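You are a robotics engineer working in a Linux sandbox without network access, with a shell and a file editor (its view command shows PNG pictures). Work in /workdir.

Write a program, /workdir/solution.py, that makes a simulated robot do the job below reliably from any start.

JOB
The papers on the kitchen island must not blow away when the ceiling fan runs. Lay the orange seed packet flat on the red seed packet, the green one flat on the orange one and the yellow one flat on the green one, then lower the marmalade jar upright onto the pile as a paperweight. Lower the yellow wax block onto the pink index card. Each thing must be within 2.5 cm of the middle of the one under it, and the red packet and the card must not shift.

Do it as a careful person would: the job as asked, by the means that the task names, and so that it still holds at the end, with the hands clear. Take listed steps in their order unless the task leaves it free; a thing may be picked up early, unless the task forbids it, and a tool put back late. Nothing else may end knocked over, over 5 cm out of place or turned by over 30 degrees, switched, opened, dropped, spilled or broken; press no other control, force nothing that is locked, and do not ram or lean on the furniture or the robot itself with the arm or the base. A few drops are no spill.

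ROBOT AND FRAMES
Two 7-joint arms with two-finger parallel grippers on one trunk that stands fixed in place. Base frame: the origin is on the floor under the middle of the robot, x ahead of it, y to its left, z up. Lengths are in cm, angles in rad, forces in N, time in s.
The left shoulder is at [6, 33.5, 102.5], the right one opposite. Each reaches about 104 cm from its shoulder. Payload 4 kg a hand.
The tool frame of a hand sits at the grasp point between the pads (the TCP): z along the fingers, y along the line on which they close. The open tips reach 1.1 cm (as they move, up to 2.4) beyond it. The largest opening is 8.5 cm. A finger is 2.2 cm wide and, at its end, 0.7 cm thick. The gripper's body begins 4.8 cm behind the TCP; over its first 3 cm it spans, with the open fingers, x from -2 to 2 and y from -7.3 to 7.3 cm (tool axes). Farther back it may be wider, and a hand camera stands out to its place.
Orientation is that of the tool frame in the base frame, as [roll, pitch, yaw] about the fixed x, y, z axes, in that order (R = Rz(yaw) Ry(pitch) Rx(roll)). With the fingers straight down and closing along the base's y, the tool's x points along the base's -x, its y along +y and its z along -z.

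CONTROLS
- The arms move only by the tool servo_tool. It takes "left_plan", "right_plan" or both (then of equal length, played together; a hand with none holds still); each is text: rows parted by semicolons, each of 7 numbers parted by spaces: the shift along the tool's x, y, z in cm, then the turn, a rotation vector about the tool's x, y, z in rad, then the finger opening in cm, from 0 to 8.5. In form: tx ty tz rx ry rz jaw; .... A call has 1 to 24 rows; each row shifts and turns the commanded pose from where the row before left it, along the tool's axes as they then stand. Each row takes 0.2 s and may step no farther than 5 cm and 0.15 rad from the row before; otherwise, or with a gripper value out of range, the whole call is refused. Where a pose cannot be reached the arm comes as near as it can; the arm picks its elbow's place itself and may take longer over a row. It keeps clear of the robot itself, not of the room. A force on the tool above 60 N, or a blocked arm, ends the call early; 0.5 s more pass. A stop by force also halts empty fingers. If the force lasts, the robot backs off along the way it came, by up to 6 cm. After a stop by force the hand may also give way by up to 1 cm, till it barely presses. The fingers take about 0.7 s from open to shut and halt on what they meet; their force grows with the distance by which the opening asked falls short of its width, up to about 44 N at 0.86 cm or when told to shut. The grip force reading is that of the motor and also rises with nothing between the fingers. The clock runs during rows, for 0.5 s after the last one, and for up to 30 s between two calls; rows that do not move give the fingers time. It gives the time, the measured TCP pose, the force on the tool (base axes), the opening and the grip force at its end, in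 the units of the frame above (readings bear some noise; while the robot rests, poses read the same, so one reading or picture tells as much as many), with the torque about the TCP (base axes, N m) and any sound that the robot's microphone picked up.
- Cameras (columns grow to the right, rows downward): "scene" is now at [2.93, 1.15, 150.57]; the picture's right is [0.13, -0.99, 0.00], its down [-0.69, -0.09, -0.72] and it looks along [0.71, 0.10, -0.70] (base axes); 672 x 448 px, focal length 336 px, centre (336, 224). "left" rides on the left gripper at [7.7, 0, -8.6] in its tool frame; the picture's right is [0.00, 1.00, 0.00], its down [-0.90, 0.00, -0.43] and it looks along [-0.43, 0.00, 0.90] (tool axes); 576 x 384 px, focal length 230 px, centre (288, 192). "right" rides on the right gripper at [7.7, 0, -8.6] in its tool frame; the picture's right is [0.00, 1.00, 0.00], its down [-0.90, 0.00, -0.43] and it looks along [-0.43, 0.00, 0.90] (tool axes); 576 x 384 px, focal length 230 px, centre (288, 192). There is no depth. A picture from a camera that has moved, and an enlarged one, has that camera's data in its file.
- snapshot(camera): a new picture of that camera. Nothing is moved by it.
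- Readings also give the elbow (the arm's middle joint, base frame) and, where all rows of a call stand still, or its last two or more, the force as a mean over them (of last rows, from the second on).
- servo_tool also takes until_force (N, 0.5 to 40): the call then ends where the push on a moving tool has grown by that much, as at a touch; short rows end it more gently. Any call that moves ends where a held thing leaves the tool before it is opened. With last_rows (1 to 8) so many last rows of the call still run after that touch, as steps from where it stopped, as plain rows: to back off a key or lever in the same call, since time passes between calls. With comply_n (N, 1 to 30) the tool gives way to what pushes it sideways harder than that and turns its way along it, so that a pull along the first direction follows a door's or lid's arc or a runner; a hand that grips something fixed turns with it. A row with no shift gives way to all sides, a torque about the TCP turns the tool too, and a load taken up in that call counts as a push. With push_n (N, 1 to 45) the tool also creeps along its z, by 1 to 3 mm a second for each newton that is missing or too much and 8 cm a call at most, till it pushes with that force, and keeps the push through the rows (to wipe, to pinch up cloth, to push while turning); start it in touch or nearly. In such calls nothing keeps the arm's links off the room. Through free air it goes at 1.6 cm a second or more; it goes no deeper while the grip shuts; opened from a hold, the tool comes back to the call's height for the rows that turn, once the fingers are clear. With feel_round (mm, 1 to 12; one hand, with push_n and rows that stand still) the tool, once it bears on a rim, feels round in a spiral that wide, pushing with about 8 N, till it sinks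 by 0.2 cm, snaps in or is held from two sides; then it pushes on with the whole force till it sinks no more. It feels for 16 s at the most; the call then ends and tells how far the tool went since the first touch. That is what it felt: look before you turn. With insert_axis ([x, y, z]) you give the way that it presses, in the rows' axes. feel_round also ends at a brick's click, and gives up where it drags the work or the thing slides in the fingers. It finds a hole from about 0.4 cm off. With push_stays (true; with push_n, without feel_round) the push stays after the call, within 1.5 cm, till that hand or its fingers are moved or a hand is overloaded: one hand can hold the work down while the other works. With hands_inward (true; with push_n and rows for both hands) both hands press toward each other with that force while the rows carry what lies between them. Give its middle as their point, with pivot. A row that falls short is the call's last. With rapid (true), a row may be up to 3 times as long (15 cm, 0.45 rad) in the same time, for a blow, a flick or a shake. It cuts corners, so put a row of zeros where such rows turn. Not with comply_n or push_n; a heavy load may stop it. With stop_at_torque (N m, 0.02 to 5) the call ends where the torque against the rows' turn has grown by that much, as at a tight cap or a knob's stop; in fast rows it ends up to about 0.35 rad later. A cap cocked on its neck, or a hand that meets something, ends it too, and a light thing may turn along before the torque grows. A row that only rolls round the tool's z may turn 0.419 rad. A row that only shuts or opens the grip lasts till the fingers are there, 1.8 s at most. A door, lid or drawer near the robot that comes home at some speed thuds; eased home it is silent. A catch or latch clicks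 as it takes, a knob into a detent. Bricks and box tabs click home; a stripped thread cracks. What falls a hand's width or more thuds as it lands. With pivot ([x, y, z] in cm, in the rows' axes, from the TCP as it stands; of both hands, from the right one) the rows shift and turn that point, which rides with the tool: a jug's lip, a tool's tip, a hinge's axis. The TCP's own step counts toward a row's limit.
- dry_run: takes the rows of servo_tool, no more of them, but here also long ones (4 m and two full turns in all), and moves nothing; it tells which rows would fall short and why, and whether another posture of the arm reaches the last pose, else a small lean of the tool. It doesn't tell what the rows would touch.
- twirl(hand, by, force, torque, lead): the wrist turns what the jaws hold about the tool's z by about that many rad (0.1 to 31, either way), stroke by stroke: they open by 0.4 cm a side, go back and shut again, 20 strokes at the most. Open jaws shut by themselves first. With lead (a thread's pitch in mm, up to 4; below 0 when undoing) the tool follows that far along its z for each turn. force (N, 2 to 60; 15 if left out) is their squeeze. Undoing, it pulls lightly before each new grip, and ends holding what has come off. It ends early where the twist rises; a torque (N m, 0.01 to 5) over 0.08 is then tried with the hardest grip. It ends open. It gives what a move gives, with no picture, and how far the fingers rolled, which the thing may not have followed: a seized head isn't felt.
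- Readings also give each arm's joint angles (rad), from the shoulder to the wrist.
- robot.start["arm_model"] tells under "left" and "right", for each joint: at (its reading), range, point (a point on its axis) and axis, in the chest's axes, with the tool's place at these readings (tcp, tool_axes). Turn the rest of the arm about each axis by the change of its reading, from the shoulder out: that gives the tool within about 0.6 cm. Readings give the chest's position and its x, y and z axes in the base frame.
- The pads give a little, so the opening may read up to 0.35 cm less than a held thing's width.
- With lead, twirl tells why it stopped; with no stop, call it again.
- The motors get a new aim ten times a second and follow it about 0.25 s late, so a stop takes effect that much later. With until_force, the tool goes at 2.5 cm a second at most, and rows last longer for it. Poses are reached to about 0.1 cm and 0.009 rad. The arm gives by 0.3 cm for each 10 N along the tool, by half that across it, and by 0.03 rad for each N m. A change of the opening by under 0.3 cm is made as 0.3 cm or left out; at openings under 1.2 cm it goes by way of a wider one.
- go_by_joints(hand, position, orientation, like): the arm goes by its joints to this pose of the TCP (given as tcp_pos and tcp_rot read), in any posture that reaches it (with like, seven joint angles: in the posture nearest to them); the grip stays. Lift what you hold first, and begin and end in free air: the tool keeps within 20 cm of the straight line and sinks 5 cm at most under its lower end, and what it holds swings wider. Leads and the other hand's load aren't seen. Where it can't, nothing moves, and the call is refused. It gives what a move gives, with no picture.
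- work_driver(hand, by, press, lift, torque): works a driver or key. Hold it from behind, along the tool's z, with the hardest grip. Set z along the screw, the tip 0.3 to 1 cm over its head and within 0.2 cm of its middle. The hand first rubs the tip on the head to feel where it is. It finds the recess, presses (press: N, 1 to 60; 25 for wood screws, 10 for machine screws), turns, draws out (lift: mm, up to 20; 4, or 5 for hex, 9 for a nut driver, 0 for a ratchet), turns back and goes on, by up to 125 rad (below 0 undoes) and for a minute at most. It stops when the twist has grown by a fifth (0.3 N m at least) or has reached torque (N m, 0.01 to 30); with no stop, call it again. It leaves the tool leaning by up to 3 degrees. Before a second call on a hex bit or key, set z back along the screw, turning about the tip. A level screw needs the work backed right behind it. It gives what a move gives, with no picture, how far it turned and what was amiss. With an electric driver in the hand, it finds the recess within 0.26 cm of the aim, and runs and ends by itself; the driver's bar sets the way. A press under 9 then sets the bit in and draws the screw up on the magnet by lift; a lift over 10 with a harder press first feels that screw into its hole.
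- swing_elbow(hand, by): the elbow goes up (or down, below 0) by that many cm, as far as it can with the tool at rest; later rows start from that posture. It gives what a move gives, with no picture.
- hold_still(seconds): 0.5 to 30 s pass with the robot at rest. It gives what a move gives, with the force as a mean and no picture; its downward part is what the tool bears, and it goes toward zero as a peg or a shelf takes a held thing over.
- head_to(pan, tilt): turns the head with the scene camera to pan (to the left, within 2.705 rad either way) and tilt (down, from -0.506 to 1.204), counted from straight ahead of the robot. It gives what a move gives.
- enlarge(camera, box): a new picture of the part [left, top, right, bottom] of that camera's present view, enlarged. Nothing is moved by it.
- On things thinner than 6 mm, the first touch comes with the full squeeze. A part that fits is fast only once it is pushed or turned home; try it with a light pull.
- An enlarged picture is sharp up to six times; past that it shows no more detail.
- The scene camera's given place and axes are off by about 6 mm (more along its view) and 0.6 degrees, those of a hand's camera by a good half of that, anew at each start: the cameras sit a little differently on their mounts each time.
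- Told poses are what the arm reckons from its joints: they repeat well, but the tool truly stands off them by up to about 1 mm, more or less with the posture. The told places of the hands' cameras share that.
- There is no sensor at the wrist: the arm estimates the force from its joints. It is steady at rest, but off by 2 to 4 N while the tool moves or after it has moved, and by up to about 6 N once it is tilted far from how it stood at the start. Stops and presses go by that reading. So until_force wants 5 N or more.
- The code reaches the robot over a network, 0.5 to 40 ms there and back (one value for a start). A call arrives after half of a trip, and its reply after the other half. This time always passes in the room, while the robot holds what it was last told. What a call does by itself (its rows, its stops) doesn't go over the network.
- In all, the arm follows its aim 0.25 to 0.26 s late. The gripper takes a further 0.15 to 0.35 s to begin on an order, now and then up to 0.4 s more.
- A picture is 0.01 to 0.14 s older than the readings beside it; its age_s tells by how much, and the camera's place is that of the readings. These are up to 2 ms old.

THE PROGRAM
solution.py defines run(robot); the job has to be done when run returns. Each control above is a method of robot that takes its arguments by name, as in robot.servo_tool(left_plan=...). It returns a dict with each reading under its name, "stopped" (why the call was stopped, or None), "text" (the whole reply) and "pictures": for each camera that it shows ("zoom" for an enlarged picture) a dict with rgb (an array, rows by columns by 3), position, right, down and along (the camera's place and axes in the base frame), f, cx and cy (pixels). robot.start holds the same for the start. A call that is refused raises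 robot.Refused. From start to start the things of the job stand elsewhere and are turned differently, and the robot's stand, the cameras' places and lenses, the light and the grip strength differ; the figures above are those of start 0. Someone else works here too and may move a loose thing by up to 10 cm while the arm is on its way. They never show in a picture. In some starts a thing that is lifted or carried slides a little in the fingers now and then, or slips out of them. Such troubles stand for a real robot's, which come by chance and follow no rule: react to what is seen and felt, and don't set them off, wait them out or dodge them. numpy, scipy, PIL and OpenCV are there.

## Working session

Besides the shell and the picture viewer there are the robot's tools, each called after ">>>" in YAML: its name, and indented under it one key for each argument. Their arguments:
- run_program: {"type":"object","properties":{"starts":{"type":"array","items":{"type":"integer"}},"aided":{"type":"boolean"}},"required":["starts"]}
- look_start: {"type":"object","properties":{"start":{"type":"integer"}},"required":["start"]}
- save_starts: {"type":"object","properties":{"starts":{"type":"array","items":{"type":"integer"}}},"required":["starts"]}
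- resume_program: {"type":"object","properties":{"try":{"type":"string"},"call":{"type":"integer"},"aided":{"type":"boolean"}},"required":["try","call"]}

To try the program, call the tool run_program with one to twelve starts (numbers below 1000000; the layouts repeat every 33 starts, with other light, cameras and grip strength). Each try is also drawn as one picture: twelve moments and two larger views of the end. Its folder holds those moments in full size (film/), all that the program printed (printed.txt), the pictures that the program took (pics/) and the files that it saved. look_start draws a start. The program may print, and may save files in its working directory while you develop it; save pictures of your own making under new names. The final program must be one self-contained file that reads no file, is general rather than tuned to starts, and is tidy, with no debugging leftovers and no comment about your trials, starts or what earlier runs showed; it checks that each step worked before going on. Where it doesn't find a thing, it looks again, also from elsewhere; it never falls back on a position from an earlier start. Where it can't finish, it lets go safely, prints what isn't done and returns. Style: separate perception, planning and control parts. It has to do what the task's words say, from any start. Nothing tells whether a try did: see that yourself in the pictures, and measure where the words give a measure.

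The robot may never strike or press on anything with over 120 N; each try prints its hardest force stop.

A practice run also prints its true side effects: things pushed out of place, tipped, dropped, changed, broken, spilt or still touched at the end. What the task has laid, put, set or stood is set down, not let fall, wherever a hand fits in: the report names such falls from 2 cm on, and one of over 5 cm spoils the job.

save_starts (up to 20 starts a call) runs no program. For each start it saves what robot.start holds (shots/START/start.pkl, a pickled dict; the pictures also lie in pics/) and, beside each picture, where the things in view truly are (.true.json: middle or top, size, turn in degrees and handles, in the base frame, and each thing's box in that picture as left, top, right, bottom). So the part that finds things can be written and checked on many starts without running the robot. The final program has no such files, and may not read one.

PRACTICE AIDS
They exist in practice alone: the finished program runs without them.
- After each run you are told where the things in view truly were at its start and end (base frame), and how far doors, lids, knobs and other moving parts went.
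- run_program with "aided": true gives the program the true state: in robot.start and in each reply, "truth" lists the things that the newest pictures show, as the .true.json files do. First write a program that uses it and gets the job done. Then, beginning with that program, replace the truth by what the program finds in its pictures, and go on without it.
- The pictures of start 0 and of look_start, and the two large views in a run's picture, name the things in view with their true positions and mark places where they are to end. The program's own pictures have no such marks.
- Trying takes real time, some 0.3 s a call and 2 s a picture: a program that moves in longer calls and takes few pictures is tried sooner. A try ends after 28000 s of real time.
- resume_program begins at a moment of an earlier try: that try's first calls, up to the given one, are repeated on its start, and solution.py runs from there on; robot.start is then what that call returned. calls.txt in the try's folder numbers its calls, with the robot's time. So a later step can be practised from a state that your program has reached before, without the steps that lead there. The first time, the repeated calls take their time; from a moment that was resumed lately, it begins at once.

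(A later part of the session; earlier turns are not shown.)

```bash
cd /workdir; cat runs/008_start0/trace.txt
```

```text
   8.6 jump l (24.00 66.00 24.00 h57 t0) err [0.02 0.   0.  ] F [3.7, -2.0, -0.7] w 8.51 g 0
  16.0 jump r (24.00 -66.00 24.00 h-57 t0) err [0.01 0.   0.02] F [0.0, -0.8, -2.0] w 8.51 g 0
  18.4 survey #3 mar(6.3) MOVED 99.0 [92.54 34.01] z0.0 wax(3.1) MOVED 99.0 [ 63.44 -15.88] z0.0 ind(2.9) MOVED 99.0 [60.33  9.89] z0.0 red(4.2) MOVED 99.0 [84.62 -0.54] z0.0 ora(3.0) MOVED 99.0 [59.55 22.23] z0.0 gre(4.5) MOVED 99.0 [85.99 21.16] z0.0 yel(4.3) MOVED 99.0 [ 83.16 -21.75] z0.0
  24.0 jump l (65.07 10.76 18.00 h-21 t25) err [-0.04 -0.06  0.  ] F [4.1, 2.0, 1.4] w 8.51 g 0
  24.0 look #4 l mar(6.3) wax*(0.3) ind*(0.2) red*(0.3) ora*(0.3) gre*(0.2) yel*(0.9)
  26.6 jump l (81.00 33.94 18.00 h0 t25) err [ 0.05  0.01 -0.03] F [1.1, -2.6, 0.2] w 8.51 g 0
  26.6 look #5 l mar*(0.1) wax(0.3) ind(0.2) red*(0.3) ora(0.3) gre*(0.2) yel(0.9)
  30.1 jump l (24.00 66.00 24.00 h57 t0) err [ 0.   -0.02  0.01] F [4.5, -0.1, 1.1] w 8.51 g 0
  34.8 jump r (65.78 2.86 18.00 h31 t25) err [ 0.06 -0.05 -0.05] F [0.2, 0.6, -2.1] w 8.51 g 0
  34.8 look #6 r mar(0.1) wax(0.3) ind*(0.2) red*(0.2) ora*(0.3) gre*(0.4) yel*(0.4)
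  36.8 jump r (72.52 -23.43 18.00 h9 t25) err [-0.07 -0.06 -0.02] F [2.7, 0.1, -1.4] w 8.51 g 0
  36.8 look #7 r mar(0.1) wax*(0.3) ind*(0.2) red*(0.3) ora(0.3) gre(0.4) yel*(0.2)
  40.7 jump r (24.00 -66.00 24.00 h-57 t0) err [-0.02 -0.01  0.  ] F [-0.6, 0.3, -0.5] w 8.51 g 0
  43.9 jump l (52.95 36.29 18.00 h3 t12) err [ 0.03 -0.04  0.  ] F [1.5, -0.7, -0.4] w 8.51 g 0
  43.9 look #8 l mar(0.1) wax(0.3) ind*(0.3) red(0.3) ora*(0.2) gre(0.4) yel(0.2)
  45.4 glide 1 l (57.81 36.58 3.30 h3 t15) err [-0.04  0.01  0.02] F [3.2, -0.3, 0.8] w 8.51 g 0 
  50.6 feel_down True low -1.70 l (57.78 36.57 1.31 h3 t15) err [0. 0. 0.] F [2.8, -0.5, 3.0] w 8.51 g 0
  51.6 glide 1 l (57.78 36.57 3.81 h3 t15) err [-0.01 -0.02  0.  ] F [2.3, 0.5, 0.6] w 8.51 g 0 
  51.6 feel_top 88.01
  51.6 in_place False orange packet 33.79 [57.94 21.45]
  53.6 glide 1 l (52.93 36.28 18.01 h3 t12) err [-0.04 -0.   -0.02] F [2.2, 0.3, 1.2] w 8.51 g 0 
  56.8 jump l (24.00 66.00 24.01 h57 t0) err [-0.05  0.03 -0.01] F [4.3, -1.9, 1.1] w 8.51 g 0
  62.1 jump r (51.76 14.91 18.01 h47 t25) err [-0.01  0.03 -0.  ] F [0.6, 0.1, -2.8] w 8.51 g 0
  62.1 look #9 r mar(0.1) wax(0.3) ind*(0.2) red*(0.3) ora*(0.2) gre*(0.4) yel(0.2)
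  64.8 glide 1 r (57.94 21.24 3.80 h-0 t35) err [ 0.02  0.02 -0.05] F [-0.6, -0.1, -2.6] w 8.51 g 0 
  64.8 look #10 r mar(0.1) wax(0.3) ind*(0.3) red(0.3) ora*(0.1) gre(0.4) yel(0.2)
  64.8 can_follow True 
  64.8 line_up orange packet (58.05 21.34 1.60 h-0 t35) cost 2.2 level 0.0
  66.2 glide 1 r (58.05 21.34 3.80 h-0 t35) err [0.03 0.01 0.01] F [-1.5, -0.2, -1.9] w 8.51 g 0 
  72.0 feel_down False low 1.00 r (58.09 21.33 1.00 h-0 t35) err [0.   0.01 0.52] F [-3.7, -2.5, 5.0] w 8.55 g 0
  74.6 set_jaws 6.8 r (58.09 21.33 1.00 h-0 t35) err [-0.06  0.13  0.88] F [-2.6, -0.5, 8.5] w 7.49 g 26
  75.5 glide 1 r (58.09 21.33 3.20 h-0 t35) err [ 0.02 -0.03 -0.06] F [-1.8, -0.8, -1.8] w 7.49 g 26 
  75.5 look #11 r mar(0.1) wax(0.3) ind*(0.2) red(0.3) ora*(0.1) gre(0.4) yel(0.2)
  75.5 check_load orange packet off [0.01 0.01] turn 0 drop 1.87
  80.0 glide 3 r (82.81 -1.43 4.48 h13 t35) err [0.01 0.03 0.  ] F [-1.3, 1.0, -0.7] w 7.49 g 25 
  80.0 look #12 r mar(0.1) wax(0.3) ind(0.2) red(0.3) ora*(0.1) gre*(0.4) yel(0.2)
  80.0 check_load orange packet off [ 0.   -0.02] turn -0 drop 1.87
  81.2 glide 1 r (82.82 -1.41 4.48 h13 t35) err [ 0. -0.  0.] F [-1.4, 1.0, -0.7] w 7.49 g 26 
  84.7 feel_down False low 1.48 r (82.82 -1.41 1.48 h13 t35) err [0.09 0.04 0.78] F [-2.7, -0.5, 4.0] w 7.49 g 26
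  87.0 set_jaws 8.5 r (82.82 -1.41 1.48 h13 t35) err [0.08 0.04 0.8 ] F [-0.7, 0.3, -2.6] w 8.48 g 0
  88.0 glide 1 r (82.82 -1.41 4.20 h13 t35) err [ 0.01 -0.01 -0.01] F [-0.2, -0.4, -2.1] w 8.48 g 0 
  89.5 glide 1 r (74.51 -4.88 18.01 h23 t25) err [0.03 0.03 0.09] F [0.0, -0.3, -1.5] w 8.48 g 0 
  89.5 look #13 r mar(0.1) wax*(0.4) ind*(0.2) red(0.3) gre*(0.3) yel*(0.3) ora*(0.2)
  89.5 in_place True orange packet 0.10 [82.76 -1.5 ]
  89.5 in_place False green packet 21.45 [83.93 19.92]
  94.4 jump r (24.00 -66.00 24.01 h-57 t0) err [-0.04 -0.02 -0.  ] F [-0.1, -1.9, 0.2] w 8.48 g 0
  98.1 jump l (75.06 21.46 18.01 h-10 t25) err [ 0.01 -0.04 -0.02] F [3.4, -0.8, 0.8] w 8.51 g 0
  98.1 look #14 l mar*(0.2) wax(0.4) ind(0.2) red(0.3) gre*(0.2) yel(0.3) ora*(0.4)
 100.5 glide 1 l (83.91 20.24 3.80 h-0 t35) err [-0.01  0.    0.03] F [3.1, -0.8, -0.2] w 8.51 g 0 
 100.5 look #15 l mar(0.2) wax(0.4) ind(0.2) red(0.3) gre*(0.1) yel(0.3) ora(0.4)
 100.5 can_follow True 
 100.5 line_up green packet (84.05 20.25 1.60 h-0 t35) cost 2.7 level 0.0
 101.8 glide 1 l (84.05 20.25 3.80 h-0 t35) err [-0.04  0.01 -0.03] F [3.1, 0.0, 1.0] w 8.51 g 0 
 106.1 feel_down False low 1.00 l (84.05 20.25 1.00 h-0 t35) err [ 0.07 -0.    0.48] F [2.0, -0.8, 6.4] w 8.51 g 0
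 108.5 set_jaws 6.8 l (84.05 20.25 1.00 h-0 t35) err [ 0.15 -0.03  0.83] F [0.1, -1.2, 6.7] w 7.49 g 27
 109.4 glide 1 l (84.05 20.25 3.20 h-0 t35) err [ 0.03 -0.    0.09] F [1.0, -1.6, -0.9] w 7.49 g 26 
 109.4 look #16 l mar(0.2) wax(0.4) ind(0.2) red(0.3) gre*(0.1) yel(0.3) ora(0.4)
 109.4 check_load green packet off [-0.14  0.01] turn 0 drop 1.82
 112.7 glide 2 l (82.94 -1.35 4.83 h-15 t35) err [ 0.03 -0.01  0.07] F [1.5, -1.4, -0.4] w 7.49 g 27 
 112.7 look #17 l mar(0.2) wax(0.4) ind(0.2) red(0.3) gre*(0.1) yel*(0.3) ora(0.4)
 112.7 check_load green packet off [-0.17  0.02] turn 0 drop 1.82
 113.8 glide 1 l (82.96 -1.37 4.83 h-15 t35) err [0.01 0.02 0.07] F [1.5, -1.4, -0.4] w 7.49 g 27 
 118.9 feel_down True low 1.83 l (83.03 -1.40 2.60 h-15 t35) err [0. 0. 0.] F [4.6, 0.6, 1.6] w 7.49 g 26
 119.6 glide 1 l (83.03 -1.40 2.72 h-15 t35) err [-0.02 -0.01 -0.1 ] F [2.8, 0.6, -0.8] w 7.49 g 26 
 121.6 set_jaws 8.5 l (83.03 -1.40 2.72 h-15 t35) err [-0.04  0.    0.02] F [4.0, 0.7, -1.2] w 8.48 g 0
 122.5 glide 1 l (83.03 -1.40 4.60 h-15 t35) err [-0.02 -0.03  0.04] F [1.7, -1.3, -1.2] w 8.48 g 0 
 124.2 glide 1 l (74.32 2.55 18.01 h-24 t25) err [-0.01  0.08 -0.03] F [4.0, -0.5, -0.2] w 8.48 g 0 
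 124.2 look #18 l mar(0.2) wax*(0.3) ind*(0.2) red(0.3) yel*(0.3) ora(0.4) gre*(0.2)
 124.2 in_place True green packet 0.15 [82.71 -1.42]
 124.2 in_place False yellow packet 20.72 [ 81.44 -22.1 ]
 129.2 jump l (24.00 66.00 24.01 h57 t0) err [-0.02 -0.03  0.04] F [4.0, 0.5, 0.6] w 8.48 g 0
 132.9 jump r (72.54 -23.45 18.01 h9 t25) err [0.01 0.09 0.01] F [-0.8, -0.3, -2.0] w 8.48 g 0
 132.9 look #19 r mar(0.2) wax*(0.3) ind*(0.2) red(0.3) yel*(0.2) ora(0.4) gre*(0.3)
 135.3 glide 1 r (81.46 -22.24 3.80 h-0 t35) err [ 0.02  0.01 -0.  ] F [-1.3, -0.8, -3.7] w 8.48 g 0 
 135.3 look #20 r mar(0.2) wax(0.3) ind(0.2) red(0.3) yel*(0.1) ora(0.4) gre(0.3)
 135.3 can_follow True 
 135.3 line_up yellow packet (81.59 -22.14 1.60 h-0 t35) cost 2.5 level 0.0
 136.6 glide 1 r (81.59 -22.14 3.80 h-0 t35) err [-0.03 -0.   -0.03] F [-2.6, -0.1, -3.3] w 8.48 g 0 
 142.6 feel_down False low 1.00 r (81.59 -22.14 1.00 h-0 t35) err [0.02 0.02 0.53] F [-1.9, 0.9, 3.3] w 8.55 g 2
 144.7 set_jaws 6.8 r (81.59 -22.14 1.00 h-0 t35) err [0.1  0.07 0.87] F [-2.8, 1.3, 5.5] w 7.49 g 26
 145.8 glide 1 r (81.59 -22.14 3.20 h-0 t35) err [0.02 0.   0.01] F [-0.1, 2.4, -1.7] w 7.49 g 26 
 145.8 look #21 r mar(0.2) wax(0.3) ind(0.2) red(0.3) yel*(0.1) ora(0.4) gre(0.3)
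 145.8 check_load yellow packet off [-0.06 -0.  ] turn 0 drop 1.86
 148.7 glide 2 r (82.83 -1.64 5.27 h0 t35) err [ 0.06 -0.01  0.02] F [-0.9, -1.0, -4.2] w 7.49 g 27 
 148.7 look #22 r mar(0.2) wax(0.3) ind(0.2) red(0.3) yel*(0.1) ora(0.4) gre(0.3)
 148.7 check_load yellow packet off [-0.09 -0.02] turn 0 drop 1.86
 149.8 glide 1 r (82.86 -1.63 5.27 h0 t35) err [ 0.02 -0.04  0.01] F [-0.9, -1.0, -4.4] w 7.49 g 26 
 155.0 feel_down True low 2.27 r (82.96 -1.56 3.06 h0 t35) err [0. 0. 0.] F [0.2, 0.0, 0.2] w 7.49 g 27
 155.7 glide 1 r (82.96 -1.56 3.18 h0 t35) err [ 0.02  0.   -0.09] F [-0.3, 0.1, -0.4] w 7.49 g 26 
 157.7 set_jaws 8.5 r (82.96 -1.56 3.18 h0 t35) err [ 0.01  0.   -0.1 ] F [-0.6, 0.0, -1.2] w 8.48 g 0
 158.7 glide 1 r (82.96 -1.56 5.00 h0 t35) err [-0.04 -0.12 -0.04] F [-0.6, -0.5, -2.6] w 8.48 g 0 
 160.2 glide 1 r (74.65 -5.01 18.01 h23 t25) err [-0.05 -0.1  -0.02] F [0.5, 0.6, -1.7] w 8.48 g 0 
 160.2 look #23 r mar(0.2) wax*(0.4) ind*(0.2) red(0.3) ora(0.4) gre(0.3) yel*(0.2)
 160.2 in_place True yellow packet 0.02 [82.79 -1.64]
 160.2 in_place False marmalade jar 35.05 [90.02 32.66]
 164.8 jump r (24.00 -66.00 24.01 h-57 t0) err [-0.03 -0.01  0.06] F [0.4, -2.4, -1.7] w 8.48 g 0
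 168.3 jump l (81.00 32.75 18.01 h-1 t25) err [ 0.02 -0.02  0.03] F [2.4, -0.3, 0.9] w 8.48 g 0
 168.3 look #24 l mar*(0.1) wax(0.4) ind(0.2) red(0.3) ora(0.4) gre(0.3) yel*(0.2)
 170.0 glide 1 l (90.02 32.73 12.92 h0 t40) err [-0.03 -0.05 -0.01] F [2.6, 0.1, -0.1] w 8.48 g 0 
 170.0 look #25 l mar*(0.1) wax(0.4) ind(0.2) red(0.3) ora(0.4) gre(0.3) yel(0.2)
 170.0 can_follow True 
 170.0 line_up marmalade jar (90.09 32.77 6.51 h-0 t40) cost 2.9 level 6.5
 171.2 glide 1 l (90.09 32.77 12.92 h-0 t40) err [-0.03  0.02  0.01] F [3.8, 0.7, 0.2] w 8.48 g 0 
 175.1 feel_down False low 6.51 l (90.09 32.77 6.51 h-0 t40) err [ 0.09  0.04 -0.04] F [4.6, -1.0, 1.6] w 8.48 g 0
 177.2 set_jaws 5.0 l (90.09 32.77 6.51 h-0 t40) err [ 0.08 -0.02  0.06] F [4.5, 0.1, 2.4] w 6.80 g 44
 178.6 glide 3 l (90.09 32.77 8.71 h-0 t40) err [ 0.1   0.04 -0.05] F [3.4, -0.2, -5.7] w 6.80 g 43 
 178.6 look #26 l mar*(0.1) wax(0.4) ind(0.2) red(0.3) ora(0.4) gre(0.3) yel(0.2)
 178.6 check_load marmalade jar off [-0.08  0.  ] turn 0 drop 6.56
 185.9 glide 29 l (84.67 6.95 10.37 h-11 t40) err [ 0.02  0.02 -0.09] F [2.7, -0.3, -3.1] w 6.80 g 44 
 186.9 glide 1 l (84.47 5.99 10.37 h-12 t40) err [-0.02 -0.02 -0.07] F [1.8, 0.3, -2.8] w 6.80 g 44 
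 187.8 glide 1 l (84.27 5.04 10.37 h-12 t40) err [ 0.02  0.02 -0.  ] F [2.6, -0.5, -2.8] w 6.80 g 44 
 188.7 glide 1 l (84.07 4.08 10.37 h-13 t40) err [ 0.04 -0.06 -0.04] F [2.7, 0.1, -2.7] w 6.80 g 44 
 189.7 glide 1 l (83.87 3.12 10.37 h-13 t40) err [ 0.07  0.02 -0.07] F [2.6, 0.1, -4.1] w 6.80 g 44 
 190.6 glide 1 l (83.67 2.17 10.37 h-13 t40) err [ 0.01 -0.06  0.02] F [2.0, 0.5, -2.4] w 6.80 g 44 
 191.5 glide 1 l (83.47 1.21 10.37 h-14 t40) err [ 0.   -0.06 -0.03] F [3.5, 0.6, -3.0] w 6.80 g 44 
 192.5 glide 1 l (83.27 0.26 10.37 h-14 t40) err [-0.01 -0.06 -0.02] F [3.5, 0.9, -2.2] w 6.80 g 44 
 193.4 glide 1 l (83.07 -0.70 10.37 h-15 t40) err [ 0.01 -0.06 -0.03] F [3.7, -0.3, -3.3] w 6.80 g 44 
 194.3 glide 1 l (82.87 -1.66 10.37 h-15 t40) err [-0.04 -0.09 -0.06] F [3.7, -1.9, -4.4] w 6.80 g 44 
 194.3 look #27 l mar(0.5) wax(0.4) ind(0.2) red(0.3) ora(0.4) gre(0.3) yel(0.2)
 194.3 check_load marmalade jar off [-0.08  0.  ] turn 0 drop 6.56
 195.2 glide 1 l (82.87 -1.66 10.37 h-15 t40) err [-0.03 -0.08 -0.  ] F [3.5, -1.0, -3.5] w 6.80 g 44 
 200.5 feel_down True low 6.17 l (82.88 -1.71 8.09 h-15 t40) err [0. 0. 0.] F [3.1, 0.2, 0.9] w 6.80 g 43
 202.4 set_jaws 8.5 l (82.88 -1.71 8.09 h-15 t40) err [ 0.01 -0.01 -0.1 ] F [2.5, -0.3, 1.0] w 8.48 g 0
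 203.9 glide 1 l (82.88 -1.71 14.52 h-15 t40) err [-0.04  0.03 -0.06] F [4.6, -1.3, 0.0] w 8.48 g 0 
 205.1 glide 1 l (74.19 2.27 18.01 h-25 t25) err [-0.02 -0.01 -0.  ] F [4.0, -1.0, 0.1] w 8.48 g 0 
 207.0 jump l (68.18 -8.44 18.01 h-34 t25) err [ 0.06  0.1  -0.01] F [1.5, -0.6, 1.3] w 8.48 g 0
 207.0 look #28 l wax*(0.2) ind*(0.2) red(0.3) ora(0.4) gre(0.3) yel*(0.4) mar*(0.3)
 207.0 in_place True marmalade jar 0.29 [82.49 -1.88]
 207.0 in_place False wax block 25.69 [ 62.04 -16.3 ]
 212.9 jump l (24.00 66.00 24.01 h57 t0) err [ 0.04 -0.03 -0.04] F [3.9, 1.3, 0.5] w 8.48 g 0
 216.9 jump r (55.92 -18.18 18.01 h17 t17) err [-0.02  0.05 -0.  ] F [-0.7, 0.4, -0.8] w 8.48 g 0
 216.9 look #29 r wax*(0.2) ind*(0.3) red(0.3) ora(0.4) gre(0.3) yel(0.4) mar(0.3)
 218.8 glide 1 r (62.07 -16.39 5.74 h11 t10) err [-0.03  0.05 -0.08] F [-0.7, -0.7, -0.3] w 8.48 g 0 
 218.8 look #30 r wax*(0.1) MOVED 5.9 [ 64.05 -22.  ] z0.0 ind(0.3) red(0.3) ora(0.4) gre(0.3) yel(0.4) mar(0.3)
 220.5 glide 1 r (64.05 -22.00 5.74 h11 t10) err [-0.04  0.04 -0.04] F [-0.1, 0.4, -2.2] w 8.48 g 0 
 220.5 look #31 r wax*(0.1) ind(0.3) red(0.3) ora(0.4) gre(0.3) yel(0.4) mar(0.3)
 220.5 can_follow True 
 220.5 line_up wax block (64.13 -22.04 2.68 h11 t10) cost 1.2 level 0.6
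 221.7 glide 1 r (64.13 -22.04 5.74 h11 t10) err [-0.01 -0.03 -0.01] F [0.8, 0.5, -1.3] w 8.48 g 0 
 223.8 feel_down False low 2.68 r (64.13 -22.04 2.68 h11 t10) err [-0.02  0.   -0.08] F [0.2, 0.5, -2.2] w 8.48 g 0
 225.9 set_jaws 4.4 r (64.13 -22.04 2.68 h11 t10) err [-0.04  0.   -0.06] F [0.0, 0.5, -2.0] w 5.61 g 44
 227.3 glide 3 r (64.13 -22.04 4.88 h11 t10) err [ 0.03 -0.02 -0.01] F [-0.3, -0.5, -3.5] w 5.61 g 44 
 227.3 look #32 r wax*(0.1) ind(0.3) red(0.3) ora(0.4) gre(0.3) yel(0.4) mar(0.3)
 227.3 check_load wax block off [0.09 0.  ] turn 0 drop 2.61
 230.5 glide 28 r (66.27 -11.06 6.35 h20 t10) err [0. 0. 0.] F [0.8, 0.7, -2.0] w 4.39 g 0 stopped in row 14 (right hand): the held thing left the tool; the commanded pose is now the measured one
 230.5 PRINT Setback: the wax block slipped out of the fingers
 232.7 set_jaws 8.5 r (66.27 -11.06 6.35 h20 t10) err [0.01 0.01 0.  ] F [0.5, 0.4, -1.8] w 8.51 g 0
 234.1 glide 1 r (59.05 -13.75 18.01 h20 t21) err [-0.    0.03  0.04] F [-0.3, 1.0, -2.4] w 8.51 g 0 
 234.1 look #33 r ind*(0.3) red(0.3) ora(0.4) gre(0.3) yel*(0.4) mar(0.3) wax*(0.2) MOVED 2.5 [ 65.8  -13.44] z0.0
 234.1 in_place False wax block 23.53 [ 65.8  -13.44]
 235.2 glide 1 r (58.77 -15.80 18.01 h19 t20) err [0.02 0.04 0.05] F [0.1, 1.8, -1.3] w 8.51 g 0 
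 235.2 look #34 r ind*(0.3) red(0.3) ora(0.4) gre(0.3) yel(0.4) mar(0.3) wax*(0.2)
 237.1 glide 1 r (65.83 -13.50 5.74 h18 t10) err [ 0.01  0.04 -0.04] F [0.1, 0.4, -1.3] w 8.51 g 0 
 237.1 look #35 r ind(0.3) red(0.3) ora(0.4) gre(0.3) yel(0.4) mar(0.3) wax*(0.1)
 237.1 can_follow True 
 237.1 line_up wax block (65.92 -13.39 2.68 h19 t10) cost 1.1 level 0.6
 238.3 glide 1 r (65.92 -13.39 5.74 h19 t10) err [0.01 0.02 0.01] F [-0.5, 0.0, -1.1] w 8.51 g 0 
 240.4 feel_down False low 2.68 r (65.92 -13.39 2.68 h19 t10) err [-0.04 -0.   -0.09] F [-0.7, 0.4, -0.5] w 8.51 g 0
 242.5 set_jaws 4.4 r (65.92 -13.39 2.68 h19 t10) err [-0.01 -0.   -0.03] F [-1.4, 0.2, -1.0] w 5.61 g 44
 243.9 glide 3 r (65.92 -13.39 4.88 h19 t10) err [ 0.01 -0.01 -0.02] F [0.3, 1.2, -2.7] w 5.61 g 44 
 243.9 look #36 r ind(0.3) red(0.3) ora(0.4) gre(0.3) yel(0.4) mar(0.3) wax*(0.1)
 243.9 check_load wax block off [ 0.09 -0.02] turn 0 drop 2.64
 249.2 glide 22 r (64.14 3.63 6.45 h33 t10) err [ 0.02  0.02 -0.02] F [-0.9, -0.4, -1.7] w 5.61 g 44 
 250.1 glide 1 r (63.48 4.30 6.45 h34 t10) err [-0.    0.02 -0.02] F [-1.6, 0.4, -2.7] w 5.61 g 44 
 251.0 glide 1 r (62.82 4.98 6.45 h35 t10) err [ 0.02  0.07 -0.08] F [-0.2, 0.4, -1.7] w 5.61 g 44 
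 252.0 glide 1 r (62.16 5.65 6.45 h36 t10) err [-0.05  0.02 -0.04] F [0.6, 1.5, -2.0] w 5.61 g 44 
 252.9 glide 1 r (61.50 6.32 6.45 h36 t10) err [ 0.01  0.02 -0.12] F [-0.2, 0.9, -3.4] w 5.61 g 44 
 253.8 glide 1 r (60.84 6.99 6.45 h37 t10) err [ 0.02  0.   -0.05] F [1.0, -0.7, -2.7] w 5.61 g 44 
 254.8 glide 1 r (60.18 7.66 6.45 h38 t10) err [ 0.04  0.04 -0.05] F [2.8, 0.2, -2.8] w 5.61 g 44 
 255.7 glide 1 r (59.52 8.33 6.45 h39 t10) err [ 0.07  0.03 -0.1 ] F [0.1, 1.6, -2.9] w 5.61 g 43 
 256.6 glide 1 r (58.86 9.00 6.45 h39 t10) err [ 0.    0.02 -0.09] F [1.5, -0.2, -0.9] w 5.61 g 44 
 256.6 look #37 r ind*(0.4) red(0.3) ora(0.4) gre(0.3) yel(0.4) mar(0.3) wax*(0.1)
 256.6 check_load wax block off [0.08 0.03] turn 0 drop 2.64
 257.7 glide 1 r (58.77 9.05 6.45 h39 t10) err [-0.02  0.06 -0.02] F [0.6, 0.0, -1.0] w 5.61 g 44 
 264.0 feel_down True low 0.85 r (58.88 9.17 2.90 h39 t10) err [0. 0. 0.] F [0.0, 0.8, -2.4] w 5.61 g 44
 266.0 set_jaws 8.5 r (58.88 9.17 2.90 h39 t10) err [0. 0. 0.] F [0.0, 0.7, -2.4] w 8.51 g 0
 267.1 glide 1 r (58.88 9.17 5.94 h39 t10) err [-0.04 -0.05  0.04] F [-0.6, -1.2, 0.0] w 8.51 g 0 
 269.2 glide 1 r (52.24 3.81 18.01 h39 t24) err [ 0.02  0.03 -0.14] F [0.4, -1.5, -2.1] w 8.51 g 0 
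 269.2 look #38 r ind*(0.3) red(0.3) ora(0.4) gre(0.3) yel*(0.4) mar(0.3) wax*(0.2)
 269.2 in_place True wax block 0.04 [58.81  9.08]
 271.8 jump r (69.51 6.28 18.01 h32 t25) err [ 0.02  0.03 -0.15] F [-0.3, 1.4, -0.8] w 8.51 g 0
 271.8 look #39 r ind*(0.3) red(0.3) ora(0.4) gre(0.3) yel*(0.4) mar*(0.3) wax*(0.3)
 271.8 in_place True marmalade jar 0.19 [82.66 -1.66]
 276.7 jump r (24.00 -66.00 24.01 h-57 t0) err [ 0.02  0.03 -0.03] F [-0.2, -0.2, -1.1] w 8.51 g 0
 276.7 in_place True orange packet 0.12 [82.8  -1.31]
 276.7 in_place True green packet 0.34 [82.77 -1.64]
 276.7 in_place True yellow packet 0.10 [82.82 -1.56]
 276.7 in_place True marmalade jar 0.19 [82.66 -1.66]
 276.7 in_place True wax block 0.11 [58.89  9.29]
 276.7 cpu 10 pics 40
```

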